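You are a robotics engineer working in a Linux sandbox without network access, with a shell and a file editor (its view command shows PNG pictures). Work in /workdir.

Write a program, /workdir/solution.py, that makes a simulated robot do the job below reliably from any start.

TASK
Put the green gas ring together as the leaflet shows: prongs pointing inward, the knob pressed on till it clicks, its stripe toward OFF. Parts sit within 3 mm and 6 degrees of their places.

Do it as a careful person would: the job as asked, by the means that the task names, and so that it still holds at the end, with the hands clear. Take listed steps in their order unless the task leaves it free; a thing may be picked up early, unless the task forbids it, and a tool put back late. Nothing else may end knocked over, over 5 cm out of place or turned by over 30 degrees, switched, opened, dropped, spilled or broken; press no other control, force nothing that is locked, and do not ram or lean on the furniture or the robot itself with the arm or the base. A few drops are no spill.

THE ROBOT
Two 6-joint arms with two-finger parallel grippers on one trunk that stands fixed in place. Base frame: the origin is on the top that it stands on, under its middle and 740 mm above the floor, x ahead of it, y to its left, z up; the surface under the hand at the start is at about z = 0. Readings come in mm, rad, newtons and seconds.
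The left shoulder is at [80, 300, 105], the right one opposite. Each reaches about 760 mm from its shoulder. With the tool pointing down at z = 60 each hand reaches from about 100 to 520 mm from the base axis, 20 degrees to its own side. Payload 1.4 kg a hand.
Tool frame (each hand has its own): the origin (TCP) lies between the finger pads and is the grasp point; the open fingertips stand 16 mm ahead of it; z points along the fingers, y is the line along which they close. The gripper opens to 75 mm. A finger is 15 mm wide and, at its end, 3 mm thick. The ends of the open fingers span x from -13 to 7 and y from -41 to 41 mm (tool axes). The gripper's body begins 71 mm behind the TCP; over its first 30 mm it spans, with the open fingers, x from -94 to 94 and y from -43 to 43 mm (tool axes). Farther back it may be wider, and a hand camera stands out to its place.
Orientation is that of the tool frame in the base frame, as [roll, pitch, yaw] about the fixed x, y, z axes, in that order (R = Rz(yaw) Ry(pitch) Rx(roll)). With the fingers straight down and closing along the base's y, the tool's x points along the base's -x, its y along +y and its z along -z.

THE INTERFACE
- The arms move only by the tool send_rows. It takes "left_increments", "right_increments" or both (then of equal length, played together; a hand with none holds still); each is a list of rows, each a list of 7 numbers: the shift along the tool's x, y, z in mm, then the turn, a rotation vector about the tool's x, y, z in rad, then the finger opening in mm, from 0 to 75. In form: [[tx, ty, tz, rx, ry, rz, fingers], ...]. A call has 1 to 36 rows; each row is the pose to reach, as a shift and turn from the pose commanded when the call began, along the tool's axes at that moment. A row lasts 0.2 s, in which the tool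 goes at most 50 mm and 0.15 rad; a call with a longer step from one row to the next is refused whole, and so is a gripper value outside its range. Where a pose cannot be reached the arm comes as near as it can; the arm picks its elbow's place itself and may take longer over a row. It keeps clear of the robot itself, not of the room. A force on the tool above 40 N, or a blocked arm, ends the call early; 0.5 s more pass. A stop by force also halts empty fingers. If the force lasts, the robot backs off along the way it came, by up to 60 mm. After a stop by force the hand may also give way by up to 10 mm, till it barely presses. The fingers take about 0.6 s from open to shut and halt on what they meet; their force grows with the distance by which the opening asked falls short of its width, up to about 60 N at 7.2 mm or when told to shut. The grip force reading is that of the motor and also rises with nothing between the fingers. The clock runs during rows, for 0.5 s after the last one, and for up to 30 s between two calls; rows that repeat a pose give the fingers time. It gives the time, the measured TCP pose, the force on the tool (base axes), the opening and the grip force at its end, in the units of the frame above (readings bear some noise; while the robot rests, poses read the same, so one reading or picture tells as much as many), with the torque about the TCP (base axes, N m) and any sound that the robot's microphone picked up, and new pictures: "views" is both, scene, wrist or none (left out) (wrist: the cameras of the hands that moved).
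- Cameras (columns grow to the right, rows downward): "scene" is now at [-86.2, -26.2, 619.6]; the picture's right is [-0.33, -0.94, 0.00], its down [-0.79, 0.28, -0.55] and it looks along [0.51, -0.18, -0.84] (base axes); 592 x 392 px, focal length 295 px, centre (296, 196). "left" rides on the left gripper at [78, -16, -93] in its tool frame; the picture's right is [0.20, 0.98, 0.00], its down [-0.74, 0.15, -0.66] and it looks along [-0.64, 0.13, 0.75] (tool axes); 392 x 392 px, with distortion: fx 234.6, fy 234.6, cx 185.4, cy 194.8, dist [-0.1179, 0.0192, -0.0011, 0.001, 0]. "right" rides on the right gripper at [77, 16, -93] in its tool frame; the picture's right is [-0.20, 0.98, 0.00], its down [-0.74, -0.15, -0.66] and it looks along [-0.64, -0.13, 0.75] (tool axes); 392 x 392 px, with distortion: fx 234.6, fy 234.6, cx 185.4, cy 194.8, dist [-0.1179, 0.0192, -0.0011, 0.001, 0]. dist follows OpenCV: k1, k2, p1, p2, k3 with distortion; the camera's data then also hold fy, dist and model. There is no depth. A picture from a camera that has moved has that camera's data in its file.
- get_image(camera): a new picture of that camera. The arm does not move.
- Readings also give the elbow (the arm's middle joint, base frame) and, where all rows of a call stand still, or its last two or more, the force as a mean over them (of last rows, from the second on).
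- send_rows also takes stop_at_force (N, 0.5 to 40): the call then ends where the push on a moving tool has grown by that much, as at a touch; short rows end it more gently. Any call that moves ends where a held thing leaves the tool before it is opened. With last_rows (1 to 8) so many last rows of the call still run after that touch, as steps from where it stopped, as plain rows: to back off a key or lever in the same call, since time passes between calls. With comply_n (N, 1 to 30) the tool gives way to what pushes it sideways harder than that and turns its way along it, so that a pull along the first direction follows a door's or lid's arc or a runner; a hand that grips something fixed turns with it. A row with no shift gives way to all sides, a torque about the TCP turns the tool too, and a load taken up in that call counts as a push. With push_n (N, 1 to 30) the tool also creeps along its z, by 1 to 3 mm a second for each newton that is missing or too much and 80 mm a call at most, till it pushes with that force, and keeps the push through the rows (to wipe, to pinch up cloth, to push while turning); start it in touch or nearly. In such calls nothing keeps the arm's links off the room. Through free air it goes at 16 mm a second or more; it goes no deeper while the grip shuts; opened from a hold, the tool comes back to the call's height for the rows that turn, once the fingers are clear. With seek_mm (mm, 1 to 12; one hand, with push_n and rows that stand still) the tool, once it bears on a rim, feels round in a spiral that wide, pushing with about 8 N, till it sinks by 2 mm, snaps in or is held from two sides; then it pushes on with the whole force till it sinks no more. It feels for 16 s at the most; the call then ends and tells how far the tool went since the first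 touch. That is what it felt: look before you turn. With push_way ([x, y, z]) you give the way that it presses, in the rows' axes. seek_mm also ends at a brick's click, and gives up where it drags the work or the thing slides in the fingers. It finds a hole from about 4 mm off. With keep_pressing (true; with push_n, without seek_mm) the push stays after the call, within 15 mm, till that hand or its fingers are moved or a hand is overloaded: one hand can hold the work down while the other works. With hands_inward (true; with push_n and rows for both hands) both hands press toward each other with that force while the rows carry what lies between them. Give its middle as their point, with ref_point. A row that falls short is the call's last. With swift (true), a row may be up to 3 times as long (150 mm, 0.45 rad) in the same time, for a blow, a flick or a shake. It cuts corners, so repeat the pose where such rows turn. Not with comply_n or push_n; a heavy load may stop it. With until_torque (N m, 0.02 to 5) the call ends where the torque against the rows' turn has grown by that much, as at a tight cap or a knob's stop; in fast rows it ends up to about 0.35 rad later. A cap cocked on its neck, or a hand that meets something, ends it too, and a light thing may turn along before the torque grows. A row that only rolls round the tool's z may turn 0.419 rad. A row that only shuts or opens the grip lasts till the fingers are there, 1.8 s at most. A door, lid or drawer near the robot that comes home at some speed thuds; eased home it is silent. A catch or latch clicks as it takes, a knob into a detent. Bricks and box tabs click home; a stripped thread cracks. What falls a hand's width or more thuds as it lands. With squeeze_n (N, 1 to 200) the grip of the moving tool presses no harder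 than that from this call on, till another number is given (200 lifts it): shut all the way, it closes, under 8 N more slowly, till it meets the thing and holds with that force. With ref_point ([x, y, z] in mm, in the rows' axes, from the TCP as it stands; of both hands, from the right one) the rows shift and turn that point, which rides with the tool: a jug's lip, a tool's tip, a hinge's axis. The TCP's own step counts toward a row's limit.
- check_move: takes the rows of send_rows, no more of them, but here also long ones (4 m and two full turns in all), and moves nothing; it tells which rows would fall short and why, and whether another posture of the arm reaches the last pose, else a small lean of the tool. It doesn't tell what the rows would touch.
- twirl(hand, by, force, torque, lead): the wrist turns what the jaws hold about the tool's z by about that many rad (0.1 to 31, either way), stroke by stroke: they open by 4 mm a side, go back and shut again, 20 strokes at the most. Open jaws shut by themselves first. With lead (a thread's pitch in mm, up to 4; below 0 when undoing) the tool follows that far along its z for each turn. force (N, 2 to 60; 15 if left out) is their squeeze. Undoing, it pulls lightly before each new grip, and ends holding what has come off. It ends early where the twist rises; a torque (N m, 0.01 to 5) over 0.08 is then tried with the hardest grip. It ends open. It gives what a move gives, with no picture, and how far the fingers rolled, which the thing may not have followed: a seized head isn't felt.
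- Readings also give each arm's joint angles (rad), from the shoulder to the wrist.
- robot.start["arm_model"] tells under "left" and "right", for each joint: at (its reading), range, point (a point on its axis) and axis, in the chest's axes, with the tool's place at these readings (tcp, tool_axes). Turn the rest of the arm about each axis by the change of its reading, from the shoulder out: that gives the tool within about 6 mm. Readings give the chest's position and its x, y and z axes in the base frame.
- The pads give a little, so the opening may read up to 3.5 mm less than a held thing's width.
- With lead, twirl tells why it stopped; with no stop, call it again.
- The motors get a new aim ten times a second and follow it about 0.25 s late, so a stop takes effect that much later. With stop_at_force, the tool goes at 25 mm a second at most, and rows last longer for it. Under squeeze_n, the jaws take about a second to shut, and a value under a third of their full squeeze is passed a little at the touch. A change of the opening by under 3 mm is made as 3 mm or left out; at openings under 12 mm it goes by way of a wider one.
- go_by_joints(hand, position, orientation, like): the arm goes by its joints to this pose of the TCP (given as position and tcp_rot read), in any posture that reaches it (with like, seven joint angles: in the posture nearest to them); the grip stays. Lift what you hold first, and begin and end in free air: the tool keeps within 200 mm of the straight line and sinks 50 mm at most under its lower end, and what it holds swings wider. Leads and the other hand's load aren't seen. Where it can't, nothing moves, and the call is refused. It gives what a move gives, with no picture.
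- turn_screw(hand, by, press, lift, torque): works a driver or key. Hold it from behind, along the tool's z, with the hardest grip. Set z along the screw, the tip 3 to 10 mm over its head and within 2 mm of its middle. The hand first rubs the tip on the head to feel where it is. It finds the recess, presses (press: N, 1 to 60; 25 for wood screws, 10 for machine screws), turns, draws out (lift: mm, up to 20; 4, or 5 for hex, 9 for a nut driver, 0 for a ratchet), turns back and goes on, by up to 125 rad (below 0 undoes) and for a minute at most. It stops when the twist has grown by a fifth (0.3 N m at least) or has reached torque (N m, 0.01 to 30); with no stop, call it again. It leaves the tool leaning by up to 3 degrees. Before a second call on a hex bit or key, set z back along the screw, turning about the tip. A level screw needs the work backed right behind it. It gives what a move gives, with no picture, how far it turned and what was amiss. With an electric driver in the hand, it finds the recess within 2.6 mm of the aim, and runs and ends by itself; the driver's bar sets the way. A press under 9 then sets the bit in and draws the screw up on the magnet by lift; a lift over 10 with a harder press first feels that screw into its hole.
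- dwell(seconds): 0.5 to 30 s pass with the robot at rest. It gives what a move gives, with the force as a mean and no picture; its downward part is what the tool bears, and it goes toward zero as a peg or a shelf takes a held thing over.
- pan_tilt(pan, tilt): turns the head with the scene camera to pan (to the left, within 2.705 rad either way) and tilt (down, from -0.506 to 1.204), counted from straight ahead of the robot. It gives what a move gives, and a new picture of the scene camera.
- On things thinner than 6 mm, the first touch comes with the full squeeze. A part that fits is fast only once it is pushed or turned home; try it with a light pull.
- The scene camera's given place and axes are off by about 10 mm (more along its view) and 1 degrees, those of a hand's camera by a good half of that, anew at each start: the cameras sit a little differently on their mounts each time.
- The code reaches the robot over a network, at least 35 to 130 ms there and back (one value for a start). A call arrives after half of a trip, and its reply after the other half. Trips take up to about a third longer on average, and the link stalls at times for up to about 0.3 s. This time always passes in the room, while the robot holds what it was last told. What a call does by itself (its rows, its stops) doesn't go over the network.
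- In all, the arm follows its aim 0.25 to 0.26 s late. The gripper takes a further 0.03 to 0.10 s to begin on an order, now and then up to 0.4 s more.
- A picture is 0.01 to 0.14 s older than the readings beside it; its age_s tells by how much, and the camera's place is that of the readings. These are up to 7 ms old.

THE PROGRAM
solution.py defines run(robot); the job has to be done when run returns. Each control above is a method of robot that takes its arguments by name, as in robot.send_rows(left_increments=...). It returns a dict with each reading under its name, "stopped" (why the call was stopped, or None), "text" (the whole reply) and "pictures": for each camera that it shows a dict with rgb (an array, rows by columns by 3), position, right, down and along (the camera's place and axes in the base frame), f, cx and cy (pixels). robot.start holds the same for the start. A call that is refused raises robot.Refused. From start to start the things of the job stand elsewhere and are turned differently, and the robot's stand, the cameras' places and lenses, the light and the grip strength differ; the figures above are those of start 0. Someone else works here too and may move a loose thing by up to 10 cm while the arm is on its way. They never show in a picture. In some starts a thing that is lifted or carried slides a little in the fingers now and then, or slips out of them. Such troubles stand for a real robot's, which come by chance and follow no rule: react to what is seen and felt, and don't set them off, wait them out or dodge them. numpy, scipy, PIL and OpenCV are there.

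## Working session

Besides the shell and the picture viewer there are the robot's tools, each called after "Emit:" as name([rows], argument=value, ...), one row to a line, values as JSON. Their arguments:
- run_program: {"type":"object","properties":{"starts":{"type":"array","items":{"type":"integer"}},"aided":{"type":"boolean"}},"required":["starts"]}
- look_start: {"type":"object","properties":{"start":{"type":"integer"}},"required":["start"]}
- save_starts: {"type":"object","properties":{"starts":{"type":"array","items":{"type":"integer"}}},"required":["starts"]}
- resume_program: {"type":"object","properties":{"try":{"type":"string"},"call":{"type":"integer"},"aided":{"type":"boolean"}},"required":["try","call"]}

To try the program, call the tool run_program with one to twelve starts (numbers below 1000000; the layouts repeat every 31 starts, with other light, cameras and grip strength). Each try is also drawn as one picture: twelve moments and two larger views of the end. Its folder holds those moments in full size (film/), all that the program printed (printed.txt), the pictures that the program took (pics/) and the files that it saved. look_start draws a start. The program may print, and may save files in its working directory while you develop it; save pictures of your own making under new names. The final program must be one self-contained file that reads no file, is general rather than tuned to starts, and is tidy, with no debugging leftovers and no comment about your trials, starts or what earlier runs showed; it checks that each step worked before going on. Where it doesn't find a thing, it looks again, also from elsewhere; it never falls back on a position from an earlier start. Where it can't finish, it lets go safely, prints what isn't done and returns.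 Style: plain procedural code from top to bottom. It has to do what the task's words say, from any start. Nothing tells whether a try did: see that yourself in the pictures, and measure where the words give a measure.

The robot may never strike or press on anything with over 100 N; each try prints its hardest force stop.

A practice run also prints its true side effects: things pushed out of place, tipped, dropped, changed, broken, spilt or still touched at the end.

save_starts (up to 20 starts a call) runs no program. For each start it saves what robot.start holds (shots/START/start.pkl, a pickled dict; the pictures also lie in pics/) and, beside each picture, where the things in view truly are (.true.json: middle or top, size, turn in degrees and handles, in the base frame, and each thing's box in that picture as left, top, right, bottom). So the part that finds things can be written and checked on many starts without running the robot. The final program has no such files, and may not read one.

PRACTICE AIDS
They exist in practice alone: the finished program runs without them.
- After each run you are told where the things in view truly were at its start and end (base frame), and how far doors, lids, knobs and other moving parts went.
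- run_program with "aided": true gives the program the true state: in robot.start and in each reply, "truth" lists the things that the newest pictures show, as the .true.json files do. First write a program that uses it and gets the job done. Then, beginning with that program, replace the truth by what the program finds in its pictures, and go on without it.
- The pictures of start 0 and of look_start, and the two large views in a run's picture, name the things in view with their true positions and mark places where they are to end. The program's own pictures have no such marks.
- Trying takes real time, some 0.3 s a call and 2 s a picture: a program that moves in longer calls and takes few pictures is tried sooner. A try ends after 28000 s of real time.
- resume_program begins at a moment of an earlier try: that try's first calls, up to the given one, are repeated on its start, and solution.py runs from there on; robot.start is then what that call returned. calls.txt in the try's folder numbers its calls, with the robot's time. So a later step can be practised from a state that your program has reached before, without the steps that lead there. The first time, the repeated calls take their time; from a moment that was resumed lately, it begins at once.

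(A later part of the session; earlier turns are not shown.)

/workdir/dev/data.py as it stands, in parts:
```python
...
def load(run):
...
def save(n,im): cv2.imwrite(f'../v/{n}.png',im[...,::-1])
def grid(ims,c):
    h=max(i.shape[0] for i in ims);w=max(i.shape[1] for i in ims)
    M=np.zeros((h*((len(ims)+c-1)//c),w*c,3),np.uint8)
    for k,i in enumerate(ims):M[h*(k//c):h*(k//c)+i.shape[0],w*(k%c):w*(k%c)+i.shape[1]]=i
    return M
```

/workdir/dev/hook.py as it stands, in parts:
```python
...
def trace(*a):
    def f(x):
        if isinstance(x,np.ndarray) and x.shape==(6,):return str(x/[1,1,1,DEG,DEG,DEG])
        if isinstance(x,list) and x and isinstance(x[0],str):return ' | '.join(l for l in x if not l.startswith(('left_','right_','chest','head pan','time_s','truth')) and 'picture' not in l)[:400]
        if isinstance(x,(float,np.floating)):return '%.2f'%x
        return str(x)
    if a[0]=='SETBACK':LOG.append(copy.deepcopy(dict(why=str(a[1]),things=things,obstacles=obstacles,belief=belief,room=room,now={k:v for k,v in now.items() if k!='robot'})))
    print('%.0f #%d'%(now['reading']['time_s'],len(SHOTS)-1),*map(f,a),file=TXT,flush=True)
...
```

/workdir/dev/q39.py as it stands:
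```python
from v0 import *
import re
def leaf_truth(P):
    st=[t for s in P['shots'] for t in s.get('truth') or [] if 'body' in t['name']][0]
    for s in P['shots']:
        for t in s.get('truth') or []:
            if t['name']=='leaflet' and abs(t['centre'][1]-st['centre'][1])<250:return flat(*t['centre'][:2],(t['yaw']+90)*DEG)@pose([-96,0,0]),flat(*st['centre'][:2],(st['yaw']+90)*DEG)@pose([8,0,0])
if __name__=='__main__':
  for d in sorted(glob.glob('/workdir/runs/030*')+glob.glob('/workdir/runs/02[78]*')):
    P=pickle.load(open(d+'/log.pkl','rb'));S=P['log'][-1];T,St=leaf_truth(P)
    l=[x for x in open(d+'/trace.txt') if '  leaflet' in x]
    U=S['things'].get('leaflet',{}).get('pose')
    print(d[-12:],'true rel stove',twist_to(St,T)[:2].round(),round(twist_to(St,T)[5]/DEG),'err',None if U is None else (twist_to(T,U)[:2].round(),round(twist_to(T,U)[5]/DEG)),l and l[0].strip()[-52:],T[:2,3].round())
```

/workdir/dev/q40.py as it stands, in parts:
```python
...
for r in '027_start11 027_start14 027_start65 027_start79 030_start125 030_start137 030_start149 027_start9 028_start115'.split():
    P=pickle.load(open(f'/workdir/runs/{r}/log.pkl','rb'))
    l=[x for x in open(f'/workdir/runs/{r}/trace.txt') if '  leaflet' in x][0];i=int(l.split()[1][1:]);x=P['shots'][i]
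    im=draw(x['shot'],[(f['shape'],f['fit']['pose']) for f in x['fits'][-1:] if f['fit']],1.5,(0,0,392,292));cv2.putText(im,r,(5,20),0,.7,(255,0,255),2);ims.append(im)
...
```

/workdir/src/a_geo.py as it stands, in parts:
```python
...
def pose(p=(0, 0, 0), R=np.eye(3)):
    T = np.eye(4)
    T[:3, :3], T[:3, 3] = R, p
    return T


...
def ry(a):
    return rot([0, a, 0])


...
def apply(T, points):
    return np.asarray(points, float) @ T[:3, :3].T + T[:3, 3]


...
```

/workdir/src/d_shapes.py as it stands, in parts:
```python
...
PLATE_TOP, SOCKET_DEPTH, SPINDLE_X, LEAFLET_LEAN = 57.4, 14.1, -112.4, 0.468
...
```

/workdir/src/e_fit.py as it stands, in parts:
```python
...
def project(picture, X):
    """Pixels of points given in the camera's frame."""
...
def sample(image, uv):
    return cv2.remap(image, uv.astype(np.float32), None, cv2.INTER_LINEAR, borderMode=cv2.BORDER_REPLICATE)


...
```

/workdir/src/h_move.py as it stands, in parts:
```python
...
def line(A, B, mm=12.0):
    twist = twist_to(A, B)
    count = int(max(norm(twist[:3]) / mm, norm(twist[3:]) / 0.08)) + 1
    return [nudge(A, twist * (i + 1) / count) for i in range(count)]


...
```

View /workdir/v/a.png

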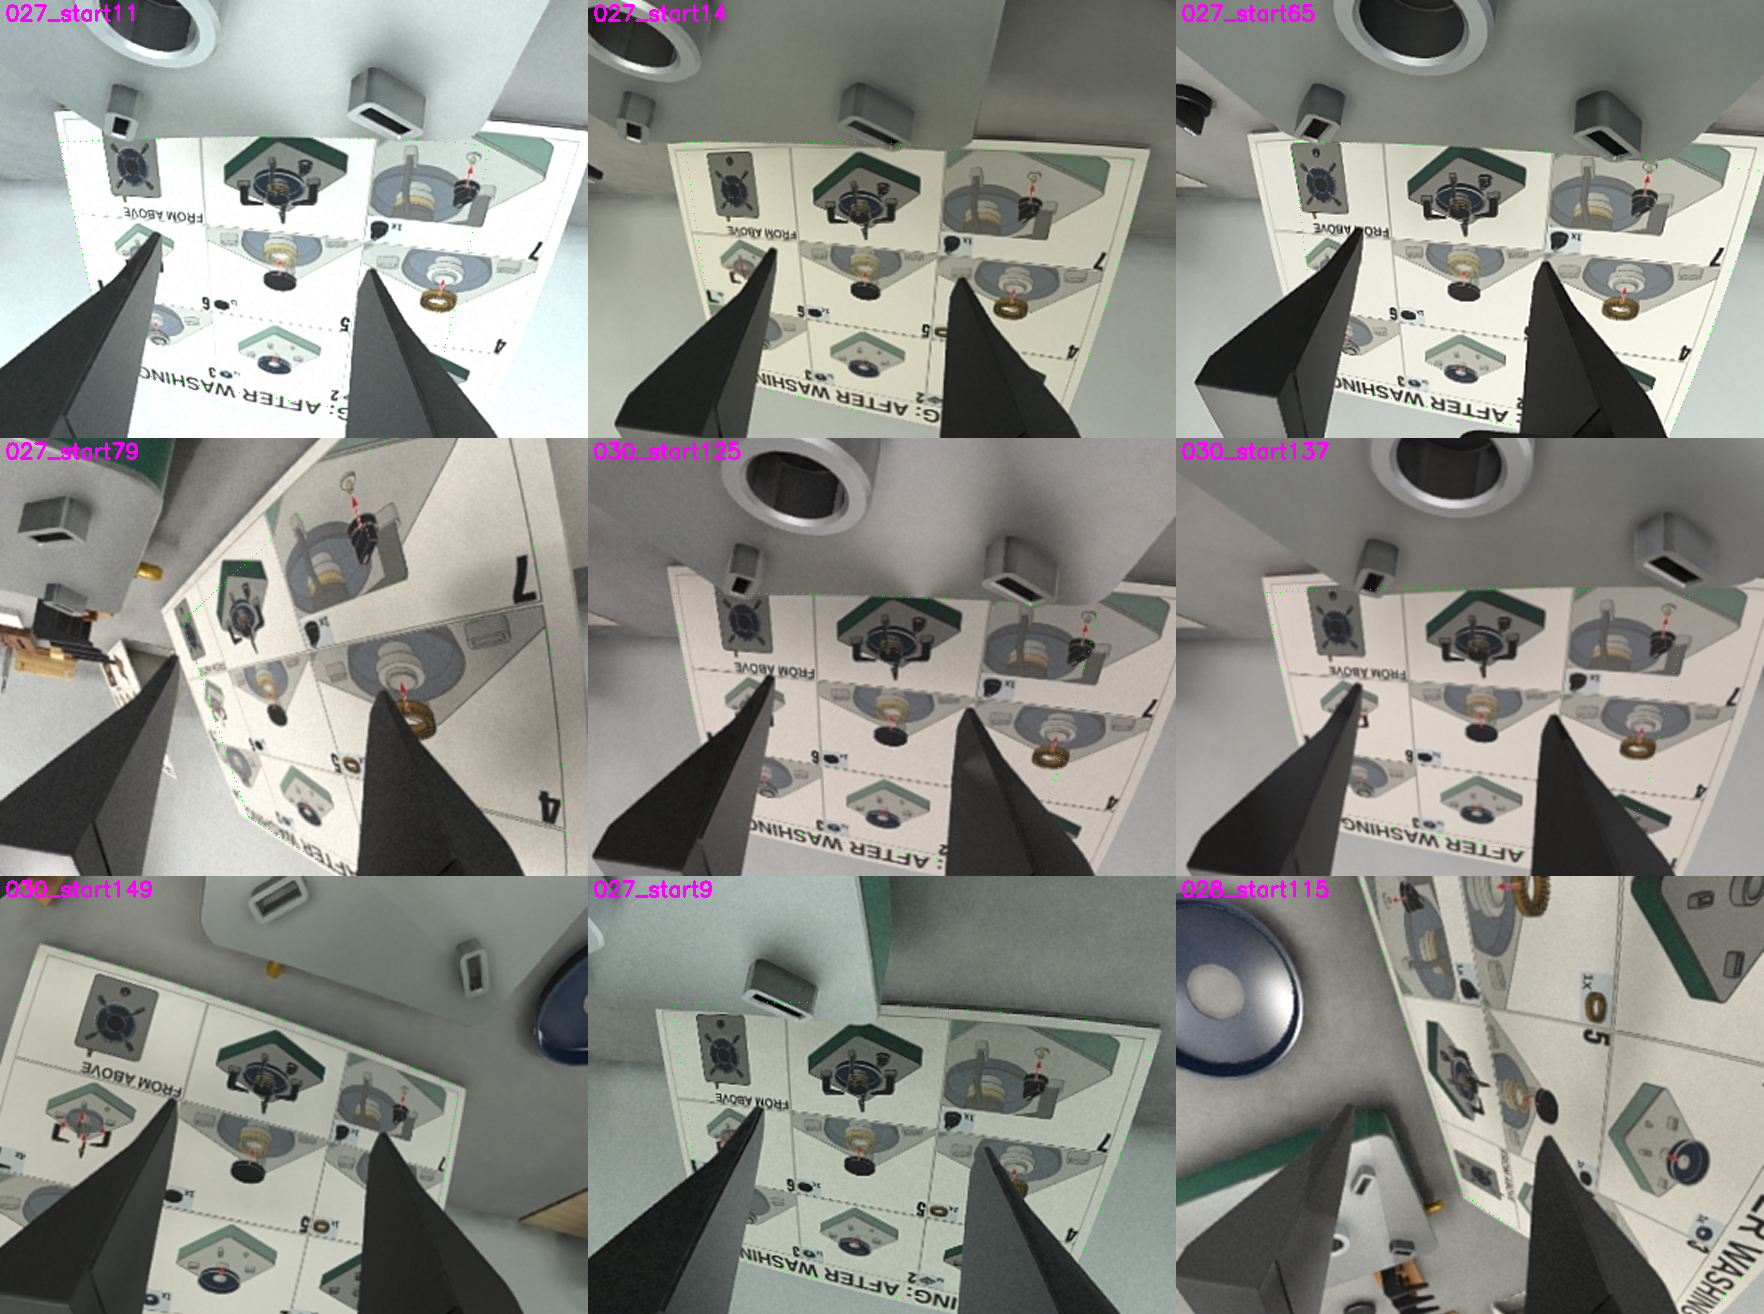

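```bash
cd /workdir/dev; export OMP_NUM_THREADS=1 OPENBLAS_NUM_THREADS=1; cat > q41.py <<'E'
from q39 import *
ims=[]
for r in '030_start149 030_start140 028_start105 028_start114'.split():
    P=pickle.load(open(f'/workdir/runs/{r}/log.pkl','rb'))
    l=[x for x in open(f'/workdir/runs/{r}/trace.txt') if '  leaflet' in x][0];i=int(l.split()[1][1:]);x=P['shots'][i]
    T=x['fits'][-1]['fit']['pose']@pose(R=ry(LEAFLET_LEAN-np.pi/2))
    X,Y=np.meshgrid(np.arange(300,-10,-.5),np.arange(220,-220,-.5),indexing='ij')
    im=sample(x['shot']['rgb'],project(x['shot'],apply(T,np.dstack([X,Y,0*X]))))
    for y in range(-200,201,50):cv2.putText(im,str(y),(int((220-y)*2)-10,615),0,.4,(255,0,0));cv2.line(im,((220-y)*2,0),((220-y)*2,600),(255,0,0),1)
    for y in range(0,300,50):cv2.putText(im,str(y),(0,int((300-y)*2)),0,.4,(255,0,0));cv2.line(im,(0,(300-y)*2),(880,(300-y)*2),(255,0,0),1)
    ims.append(im)
save('a',grid(ims,2))
E
python3 q41.py
```

```text
(no output)
```

View /workdir/v/a.png

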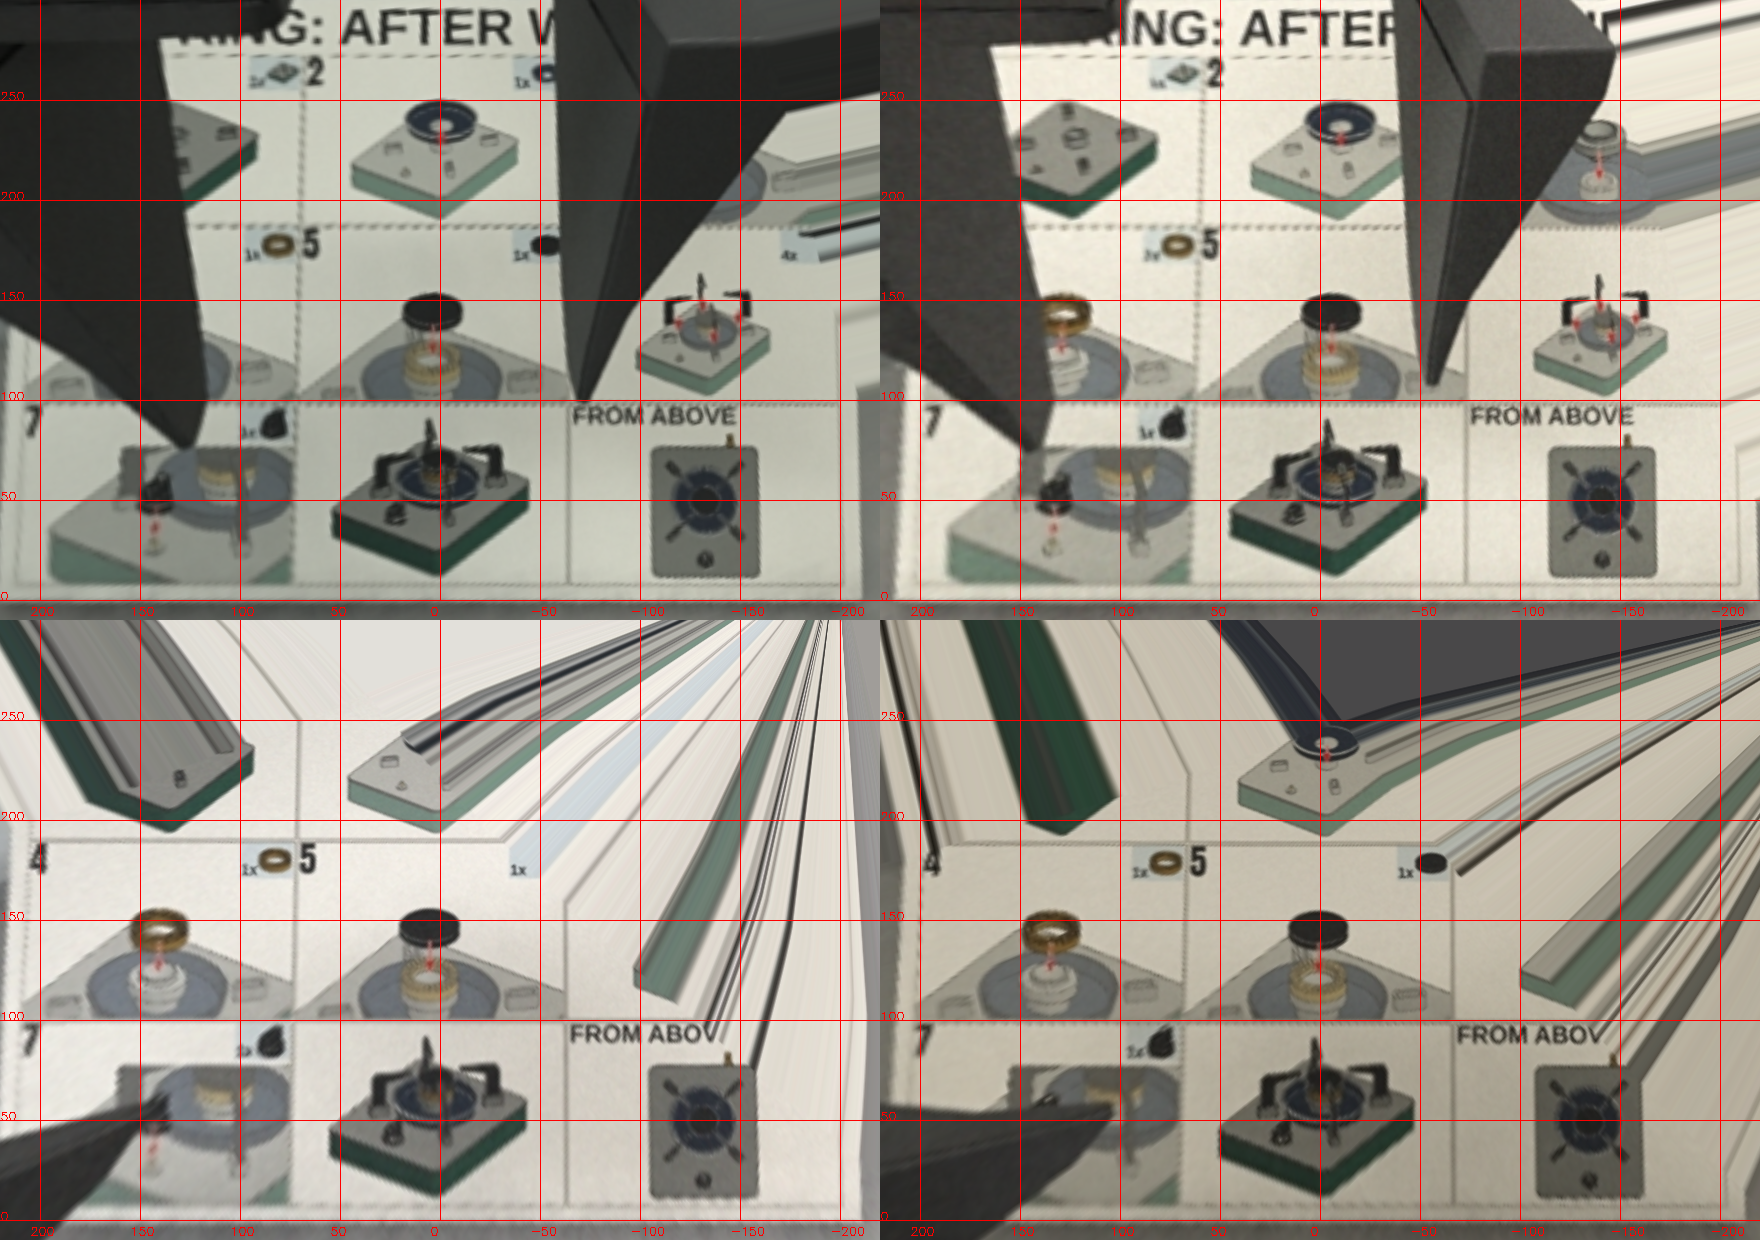

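```bash
cd /workdir; ls; wc -l src/*.py; ls dev | head -100; cat dev/build.py; cat dev/hook.py; cat dev/t5.py; cat dev/t8.py
```

```text
dev
pics
runs
shots
solution.py
src
start0
tab.py
v
    90 src/a_geo.py
    56 src/b_arm.py
    68 src/c_mesh.py
    90 src/d_shapes.py
   237 src/e_fit.py
   103 src/f_belief.py
    97 src/g_room.py
   240 src/h_move.py
   250 src/j_plan.py
    91 src/k_a_prong.py
   367 src/k_hand.py
   389 src/l_find.py
   174 src/m_run.py
  2252 total
build.py
cal1.py
cal2.py
data.py
de1.py
de2.py
de3.py
de4.py
de5.py
de6.py
e1.py
e2.py
e26.py
e27.py
e28.py
e29.py
e3.py
e4.py
e40.py
e41.py
e42.py
e43.py
e5.py
e6.py
ed.py
fi0.py
fi1.py
h1.py
h2.py
h2_0.pkl
h2_1.pkl
h3.py
h4.py
h5.py
h6.py
h7.py
held.pkl
hook.py
k1.py
k2.py
k3.py
k4.py
k5.py
k6.py
kn.pkl
kn1.py
kn2.py
kn3.py
kn4.py
lay.py
lint.py
m2.py
mkh.py
mont.py
o0.txt
o1.txt
pa1.pkl
pa1.py
pa2.py
pl0.pkl
pl1.pkl
pr1.py
pv.py
q1.py
q10.py
q11.py
q12.py
q13.py
q14.py
q15.py
q16.py
q17.py
q18.py
q19.py
q2.py
q20.py
q21.py
q22.py
q23.py
q24.py
q25.py
q26.py
q27.py
q3.py
q30.py
q31.py
q32.py
q33.py
q34.py
q35.py
q36.py
q37.py
q38.py
q39.py
q4.py
q40.py
q41.py
q5.py
q6.py
q7.py
import sys,glob
s=''.join(open(f).read() for f in sorted(glob.glob('/workdir/src/*.py')))
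for f in sys.argv[1:]: s+='\n\n'+open('/workdir/dev/'+f).read()
s=s.rstrip('\n')+'\n'
compile(s,'solution.py','exec');open('/workdir/solution.py','w').write(s);print(len(s.splitlines()),'lines')
import pickle,time,copy
np.set_printoptions(precision=2, suppress=True, linewidth=200)
SHAPES={};LOG=[];SHOTS=[];TXT=open('trace.txt','w')
def trace(*a):
    def f(x):
        if isinstance(x,np.ndarray) and x.shape==(6,):return str(x/[1,1,1,DEG,DEG,DEG])
        if isinstance(x,list) and x and isinstance(x[0],str):return ' | '.join(l for l in x if not l.startswith(('left_','right_','chest','head pan','time_s','truth')) and 'picture' not in l)[:400]
        if isinstance(x,(float,np.floating)):return '%.2f'%x
        return str(x)
    if a[0]=='SETBACK':LOG.append(copy.deepcopy(dict(why=str(a[1]),things=things,obstacles=obstacles,belief=belief,room=room,now={k:v for k,v in now.items() if k!='robot'})))
    print('%.0f #%d'%(now['reading']['time_s'],len(SHOTS)-1),*map(f,a),file=TXT,flush=True)
_snap=snap
def snap(hand):
    s=_snap(hand);s['n']=len(SHOTS);h=now['held'].get(hand)
    SHOTS.append(dict(shot={k:v for k,v in s.items()},fits=[],truth=TRUTH[0],tool=tool(hand),held=h and dict(name=h['name'],pose=h['pose']),t=now['reading']['time_s']))
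    if h and TRUTH[0]:
        c=apply(tool(hand)@h['pose'],sum(bounds(h['shape']))/2)
        ts=[t for t in TRUTH[0] if h['name'].split()[0] in t['name'].replace('gas ring','')]
        if ts:
            t=min(ts,key=lambda t:norm(c-t['centre']));trace('   true',apply(inv(tool(hand)),t['centre']).round(1),(t['centre']-c).round(1),t.get('tilt'),t.get('yaw'),reading(hand,'gripper_width'))
    return s
TRUTH=[None];T0=time.time();CAP=2300;MAXSET=7
class Abort(Exception):pass
class Spy:
    def __init__(s,r):s.r=r;s.Refused=r.Refused;s.start=r.start;TRUTH[0]=r.start.get('truth')
    def __getattr__(s,k):
        def f(**kw):
            if time.time()-T0>CAP or now.get('setbacks',0)>=MAXSET:raise Abort()
            x=getattr(s.r,k)(**kw)
            if x.get('truth'):TRUTH[0]=x['truth']
            if 'reading' in now and any(w in x['text'] for w in ('sound','heard','click','thud')):trace('SOUND',k,x['text'].split('\n'),[q for q in x if not q.startswith(('left','right'))])
            return x
        return f
_locate=locate
def locate(shot,shape,guess,cov,blockers=(),**k):
    f=_locate(shot,shape,guess,cov,blockers,**k)
    if 'camera' in shot and 'tries' in k:return f
    if 'n' in shot:SHOTS[shot['n']]['fits'].append(dict(shape=SHAPES.setdefault((len(shape['edges']),float(shape['edges'][:,:3].sum())),shape),free=np.packbits(shot['free']),guess=guess,cov=cov,blockers=[b.astype(np.float32) for b in blockers],fit=f,C=camera_of(shot) if 'hand' in shot else None))
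    trace('   fit',len(shape['edges']),*(('None',) if f is None else (f['share'],f['merit'],int(f['amount']),twist_to(guess,f['pose']))))
    return f
def dump(): pickle.dump(dict(log=LOG,shots=SHOTS),open('log.pkl','wb'))
_take_aim=take_aim
def take_aim(hand):
    r=now['reading']
    if r.get('stopped') or 'out of reach' in r['text']:trace('STOP',r.get('stopped'),r['text'].split('\n'))
    _take_aim(hand)
_in_reach=in_reach
def in_reach(hand,aims):
    ok=_in_reach(hand,aims)
    if not ok:trace('  no reach',hand,inverse(hand,aims[-1]).round(2).tolist(),len(aims),now['why'][:200])
    return ok
_run=run
_survey=survey
def survey():
    S=_survey()
    for s in S[:6]:s['n']=len(SHOTS);SHOTS.append(dict(shot=dict(s),fits=[],t=now['reading']['time_s']))
    return S
_find=find
def find(name):
    trace('FIND',name);_find(name);trace('FOUND',name,where(name)[:2,3].round(),round(yaw_of(where(name))/DEG))
_find_stove=find_stove
def find_stove():
    trace('FIND stove');_find_stove();trace('FOUND stove',' '.join('%s %.0f,%.0f'%(n[:2],*where(n)[:2,3]) for n in things if not things[n]['on']))
def run(robot):
    global T0
    T0=time.time()
    try:_run(Spy(robot))
    except Abort:print('aborted',round(time.time()-T0))
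    finally:
        trace('real',round(time.time()-T0),'cpu',round(time.process_time()))
        LOG.append(copy.deepcopy(dict(why='end',things=things,obstacles=obstacles,belief=belief,room=room,now={k:v for k,v in now.items() if k!='robot'})));dump()
CAP=3000;MAXSET=10
DROP=dict(rng=None,on=False,plan=None,count={})
def plan_drops(rng):return {'prong':[int(rng.integers(0,5))],'knob':[0]}
_carry=carry
def carry(hand,site):
    if DROP['rng'] is None:
        DROP['rng']=np.random.default_rng(int(abs(sum(now['robot'].start['left_position'])*10+now['robot'].start['pictures']['scene']['position'][0]*100)));DROP['plan']=plan_drops(DROP['rng'])
    k=now['held'][hand]['name'].split()[0];c=DROP['count'].get(k,0);DROP['count'][k]=c+1
    DROP['on']=c in DROP['plan'].get(k,())
    try:return _carry(hand,site)
    finally:DROP['on']=False
_move=move
def move(hand,aims):
    if DROP['on'] and hand in now['held']:
        DROP['on']=False;f=DROP['rng'].uniform(0,1)**1.3;name=now['held'][hand]['name']
        _move(hand,aims[:max(1,int(f*len(aims)))])
        set_fingers(hand,min(75,reading(hand,'gripper_width')+8));set_fingers(hand,0)
        trace('INJECT',name,f,tool(hand)[:3,3].round())
        raise Setback('injected drop')
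    _move(hand,aims)
_note_prong=note_prong
def note_prong(name,T):
    c=apply(T,sum(bounds(shape_of(name)))/2)
    ts=[t for t in TRUTH[0] or [] if 'prong' in t['name']]
    trace('PRONG at',c.round(1),round(np.arccos(T[2,2])/DEG),T[2,:3],*[(t['centre'],t.get('tilt')) for t in sorted(ts,key=lambda t:norm(c-t['centre']))[:1]])
    _note_prong(name,T)
```

```bash
cd /workdir; cat src/a_geo.py src/b_arm.py src/c_mesh.py src/d_shapes.py
```

```text
from contextlib import suppress
from functools import cache
from itertools import islice, product

import cv2
import numpy as np
from scipy.ndimage import gaussian_filter, map_coordinates, maximum_filter
from scipy.sparse.csgraph import dijkstra
from scipy.spatial.transform import Rotation

# ---------------------------------------------------------------------------
# Poses: 4 x 4 matrices, mm and rad
# ---------------------------------------------------------------------------

DEG = np.pi / 180
UP = np.array([0.0, 0.0, 1.0])


def rot(vector):
    return cv2.Rodrigues(np.array(vector, float))[0]


def rot_vector(R):
    return Rotation.from_matrix(R[:3, :3]).as_rotvec()


def pose(p=(0, 0, 0), R=np.eye(3)):
    T = np.eye(4)
    T[:3, :3], T[:3, 3] = R, p
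    return T


def rx(a):
    return rot([a, 0, 0])


def ry(a):
    return rot([0, a, 0])


def rz(a):
    return rot([0, 0, a])


def inv(T):
    return pose(-T[:3, :3].T @ T[:3, 3], T[:3, :3].T)


def apply(T, points):
    return np.asarray(points, float) @ T[:3, :3].T + T[:3, 3]


def nudge(T, twist):
    """T shifted and turned along its own axes."""
    return T @ pose(twist[:3], rot(twist[3:]))


def twist_to(A, B):
    """The twist for which nudge(A, twist) is B."""
    D = inv(A) @ B
    return np.r_[D[:3, 3], rot_vector(D)]


def adjoint(T):
    """Turns a twist about T's own frame into one about the frame that T is given in."""
    R = T[:3, :3]
    return np.block([[R, np.cross(T[:3, 3], R.T).T], [np.zeros((3, 3)), R]])


def spread(x, y, z, about_x, about_y, about_z):
    """A covariance from standard deviations in mm and degrees."""
    return np.diag(np.array([x, y, z, about_x * DEG, about_y * DEG, about_z * DEG]) ** 2)


def yaw_of(T):
    return np.arctan2(T[1, 0], T[0, 0])


def wrap(a):
    return (a + np.pi) % (2 * np.pi) - np.pi


def norm(v):
    return np.linalg.norm(v, axis=-1)


def unit(v):
    return v / (norm(v)[..., None] + 1e-12)


# ---------------------------------------------------------------------------
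# The arms
# ---------------------------------------------------------------------------

SIDE = {"left": 1, "right": -1}
UPPER_ARM, FOREARM, ELBOW_BEND, WRIST, HAND, CRANK = 264.0, 252.24, 0.2402, 74.0, 166.2, 44.0
LOWEST = np.array([-2.583, -1.535, 0.33, -1.535, 0.035, -2.059])
HIGHEST = np.array([3.019, 2.059, 3.054, 1.535, 3.106, 2.059])
DOWN = np.diag([-1.0, 1.0, -1.0])


def other(hand):
    return "left" if hand == "right" else "right"


def foot(hand):
    return np.array([60.0, 300.0 * SIDE[hand], 105.0])


def links(hand, q):
    """The shoulder, elbow, wrist and roll joint, and the tool's pose."""
    s = SIDE[hand]
    A = rz(-s * q[0])
    shoulder = foot(hand) + 20 * A[:, 0]
    elbow = shoulder + UPPER_ARM * A @ ry(q[1]) @ UP
    wrist = elbow + FOREARM * A @ ry(q[1] + q[2] - ELBOW_BEND) @ UP
    R = A @ ry(q[1] + q[2] + q[3])
    roller = wrist + WRIST * R[:, 2]
    R = R @ rx(s * (np.pi / 2 - q[4])) @ rz(-s * q[5])
    return np.array([shoulder, elbow, wrist, roller]), pose(roller + R @ [CRANK, 0, HAND], R)


def forward(hand, q):
    return links(hand, q)[1]


def inverse(hand, T):
    """Joint angles for a tool pose; beyond the arm's length the elbow's angle falls below its range."""
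    s = SIDE[hand]
    W = apply(T, [-CRANK, 0, -HAND]) - foot(hand)
    bearing = np.arctan2(W[1], W[0])
    M = rz(-bearing) @ T[:3, :3]
    pitch = np.arctan2(M[0, 2], M[2, 2]) % (2 * np.pi)
    r, z = norm(W[:2]) - 20 - WRIST * np.sin(pitch), W[2] - WRIST * np.cos(pitch)
    c = (r * r + z * z - UPPER_ARM ** 2 - FOREARM ** 2) / (2 * UPPER_ARM * FOREARM)
    bend = np.arccos(np.clip(c, -1, 1))
    shoulder = np.arctan2(r, z) - np.arctan2(FOREARM * np.sin(bend), UPPER_ARM + FOREARM * np.cos(bend))
    return np.array([-s * bearing, shoulder, bend + ELBOW_BEND, pitch - shoulder - bend - ELBOW_BEND,
                     np.pi / 2 + s * np.arcsin(np.clip(M[1, 2], -1, 1)), -s * np.arctan2(M[1, 0], M[1, 1])])


def leeway(q):
    """How far the joints are from their limits, and the arm from its full length."""
    return min((q - LOWEST).min(), (HIGHEST - q).min(), 1.7 * (1 - np.cos((q[2] - ELBOW_BEND) / 2)))


# ---------------------------------------------------------------------------
# Shapes: triangles that hide things, and points on the edges that show in pictures
# ---------------------------------------------------------------------------

def loft(loops, tones, weights=None, spacing=2.0):
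    """Joins closed loops by faces. Seen from outside, each loop runs to the right and the next lies above it.

    tones: how bright each band of faces looks (0 is like the background); weights: how far each loop's edge is trusted.
    """
    V = np.array(loops, float)
    W = np.roll(V, -1, axis=1)
    N = unit(np.cross(W[1:] - V[:-1], V[1:] - W[:-1]))
    weights = np.ones(len(V)) if weights is None else weights
    triangles = np.concatenate([np.stack([V[:-1], W[:-1], W[1:]], 2), np.stack([V[:-1], W[1:], V[1:]], 2)])
    edges = []
    for i in range(len(V)):
        below, above = max(i - 1, 0), min(i, len(N) - 1)
        for j in range(V.shape[1]):
            tone = tones[below] if i else 0
            edges.append((V[i, j], W[i, j], N[above, j], N[below, j], tones[above], tone, weights[i]))
            if i < len(N):
                edges.append((V[i, j], V[i + 1, j], N[i, j - 1], N[i, j], tones[i], tones[i],
                              max(weights[i], weights[i + 1])))
    rows = []
    for a, b, left, right, left_tone, right_tone, weight in edges:
        length = norm(b - a)
        if length > 1e-6 and weight > 0:
            count = int(np.ceil(length / spacing))
            rows += [np.r_[a + (b - a) * (k + 0.5) / count, (b - a) / length, left, right, left_tone, right_tone,
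                           weight * length / count / spacing] for k in range(count)]
    return {"triangles": triangles.reshape(-1, 3, 3), "edges": np.array(rows).reshape(-1, 15)}


def moved(shape, T):
    edges = shape["edges"].copy()
    edges[:, :12] = (edges[:, :12].reshape(-1, 3) @ T[:3, :3].T).reshape(-1, 12)
    edges[:, :3] += T[:3, 3]
    return dict(shape, triangles=apply(T, shape["triangles"]), edges=edges)


def joined(shapes, **more):
    return dict({key: np.concatenate([s[key] for s in shapes]) for key in ("triangles", "edges")}, **more)


def level(outline, z):
    return np.c_[outline, np.full(len(outline), z)]


def circle(radius, z, count=48):
    a = np.arange(count) * 2 * np.pi / count
    return level(radius * np.c_[np.cos(a), np.sin(a)], z)


def oblong(x0, x1, half_width, z, corner=0.01, count=1):
    """A level rectangle with rounded corners."""
    points = []
    for k, (x, y) in enumerate([(x1 - corner, half_width - corner), (x0 + corner, half_width - corner),
                                (x0 + corner, corner - half_width), (x1 - corner, corner - half_width)]):
        a = (k + np.linspace(0, 1, count + 1)) * np.pi / 2
        points += list(np.c_[x + corner * np.cos(a), y + corner * np.sin(a)])
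    return level(np.array(points), z)


def turned(profile, count=48):
    """A round shape from (radius, z, weight of this edge, tone of the face that follows)."""
    return loft([circle(r, z, count) for r, z, _, _ in profile], [p[3] for p in profile], [p[2] for p in profile])


FINGER = [(-62, 7, -72, 26, 4), (-47, 7, -62, 22.6, 3.2), (-11, 7, -28.7, 7.5, 0.85), (16, 7, -5.2, 2.8, 0)]


@cache
def fingers_shape(opening):
    """Each row of FINGER is a section: z, front x, back x, and the outer and inner y from the pad."""
    loops = [[(front, inner, z), (front, outer, z), (back, min(outer, inner + 3), z), (back, inner, z)]
             for z, front, back, outer, inner in FINGER]
    loops = np.array(loops + [[(0, 1.5, 16)] * 4]) + [0, opening / 2, 0]
    return joined([loft(side, [-1] * 4, [0, 0.5, 1, 1, 0]) for side in (loops, loops[:, ::-1] * [1, -1, 1])],
                  mix=GREY, plain=True)


GREY = (0.33, 0.34, 0.33)
PLATE_TOP, SOCKET_DEPTH, SPINDLE_X, LEAFLET_LEAN = 57.4, 14.1, -112.4, 0.468
SOCKETS = [pose(R=rz(a * DEG)) @ pose([88.3, 0, 0]) for a in (45, -45, 135, -135)]


def stove_shape():
    plate = loft([oblong(-143.1, 103, 103, z, 14.8, 5) for z in (8, PLATE_TOP)] + [level(np.zeros((24, 2)), PLATE_TOP)],
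                 [0, 0], [0, 0.5, 0], 4)
    socket = loft([oblong(-15.2, 15.2, 7, PLATE_TOP, 2.5, 2), oblong(-15.2, 15.2, 7, 70.7, 2.5, 2),
                   oblong(-11.7, 11.7, 3.43, 70.7, 0.3, 2), oblong(-11.7, 11.7, 3.43, PLATE_TOP, 0.3, 2)],
                  [0, 0, -1], [0, 0.3, 1, 0])
    collar = turned([(20, PLATE_TOP, 0, 0), (20, 74, 0.3, 0), (12.8, 74, 1, -1), (12.8, PLATE_TOP, 0, 0)])
    boss = turned([(8.3, PLATE_TOP, 0, 0), (8.3, 60.4, 0.5, 0), (0, 60.4, 0, 0)], 24)
    spindle = turned([(2.93, 60.4, 1, -1), (2.93, 68.9, 1, -1), (0, 68.9, 0, 0)], 16)
    return joined([plate, collar, moved(joined([boss, spindle]), pose([SPINDLE_X, 0, 0]))]
                  + [moved(socket, T) for T in SOCKETS], mix=(0.1, 0.3, 0.6))


def dish_shape():
    return joined([turned([(60.3, 0, 0.5, -1), (66, 16.5, 1, -1), (62.5, 19, 0.5, -1), (58.85, 3.2, 0.3, -1),
                           (20.2, 0.8, 1, -1), (20.2, 0, 1, -1)], 64)], mix=(1, 0, 0))


def head_shape():
    return joined([turned([(12.3, 0, 0.3, 0), (12.3, 14.1, 0, 0), (27, 14.1, 0.5, 0), (27, 25, 1, 0), (18.1, 25, 0.5, 0),
                           (18.1, 31, 0.5, 0), (15.2, 31, 1, -1), (8.8, 20, 0.3, -2), (8.8, 0, 0, 0)])], mix=GREY)


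def ring_shape():
    return joined([turned([(27, 0, 1, -1), (27, 13.4, 1, -1), (18.7, 13.4, 1, -1), (18.7, 0, 1, -1)])],
                  mix=(-0.5, -0.5, 1), plain=True)


def cap_shape():
    return joined([turned([(18, 0, 0.3, -1), (18, 6.7, 0, -1), (28.5, 6.7, 1, -1), (28.5, 14.7, 1, -1),
                           (26.2, 17, 1, -1), (0, 17, 0, -1)])], mix=GREY)


def knob_shape():
    """The white stripe lies on the +x half of the fin. Disc and fin have rounded upper edges."""
    rounding = [(1 - np.cos(a), 1 - np.sin(a)) for a in np.linspace(0, np.pi / 2, 4)]
    disc = turned([(16.8, 0, 1, -1)] + [(16.8 - 1.5 * a, 11.2 - 1.5 * b, 1, -1) for a, b in rounding] + [(0, 11.2, 0, -1)], 32)
    sections = [(0, 11.2)] + [(1.8 * a, 26.9 - 1.8 * b) for a, b in rounding]
    fin = loft([oblong(inset - 16.4, 16.4 - inset, 5.2 - inset, z, 1.9 - inset, 3) for inset, z in sections]
               + [oblong(1.7, 14.7, 1.5, 26.9, 0.01, 3), level(np.tile([8.2, 0], (16, 1)), 26.9)],
               [-1] * 5 + [1], [0, 1, 1, 1, 1, 1.5, 0], 1.5)
    return joined([disc, fin], mix=GREY)


PRONG_OUTLINE = np.array([(-10.8, 0), (10.8, 0), (10.8, 55), (51.1, 63.8), (51.1, 68), (-4.6, 68), (-10.8, 57.8)])


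def prong_shape():
    """The leg stands on the origin and the arm points along +x."""
    spine = np.array([(0, 8), (0, 8), (2, 60), (47, 66), (47, 66), (2, 60), (2, 60)])
    plate = loft([level(spine, -2.95), level(PRONG_OUTLINE, -2.95), level(PRONG_OUTLINE, 2.95), level(spine, 2.95)],
                 [-1, -1, -1], [0, 1, 1, 0])
    return joined([moved(plate, pose(R=rx(np.pi / 2)))], mix=(1, 0, 0))


SLOT_PITCH = 40
SLOTS = [pose([0, k * SLOT_PITCH, 10]) for k in (1.5, 0.5, -0.5, -1.5)]


def rack_shape():
    board = loft([oblong(-33.4, 33.4, 77.1, z) for z in (0, 8.8)] + [level(np.zeros((8, 2)), 8.8)], [0, 0], [0.3, 0.5, 0], 3)
    holder = loft([oblong(-16.2, 16.2, 8.6, z, 2.5, 2) for z in (-1.2, 14)]
                  + [oblong(-12, 12, 4, z, 0.3, 2) for z in (14, 0)], [0, 0, -1], [0, 0.2, 0.2, 0])
    return joined([board] + [moved(holder, T) for T in SLOTS], mix=(1, 0, 0))


def leaflet_shape():
    """The sheet's lower edge lies on the y axis, and the sheet leans toward +x."""
    sheet = loft([oblong(0, 297, 210, 0), oblong(0, 297, 210, 0.5), level(np.tile([150, 0], (8, 1)), 0.5)], [0, 0], [0, 1, 0], 8)
    return joined([moved(sheet, pose(R=ry(LEAFLET_LEAN - np.pi / 2)))], mix=GREY)
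```

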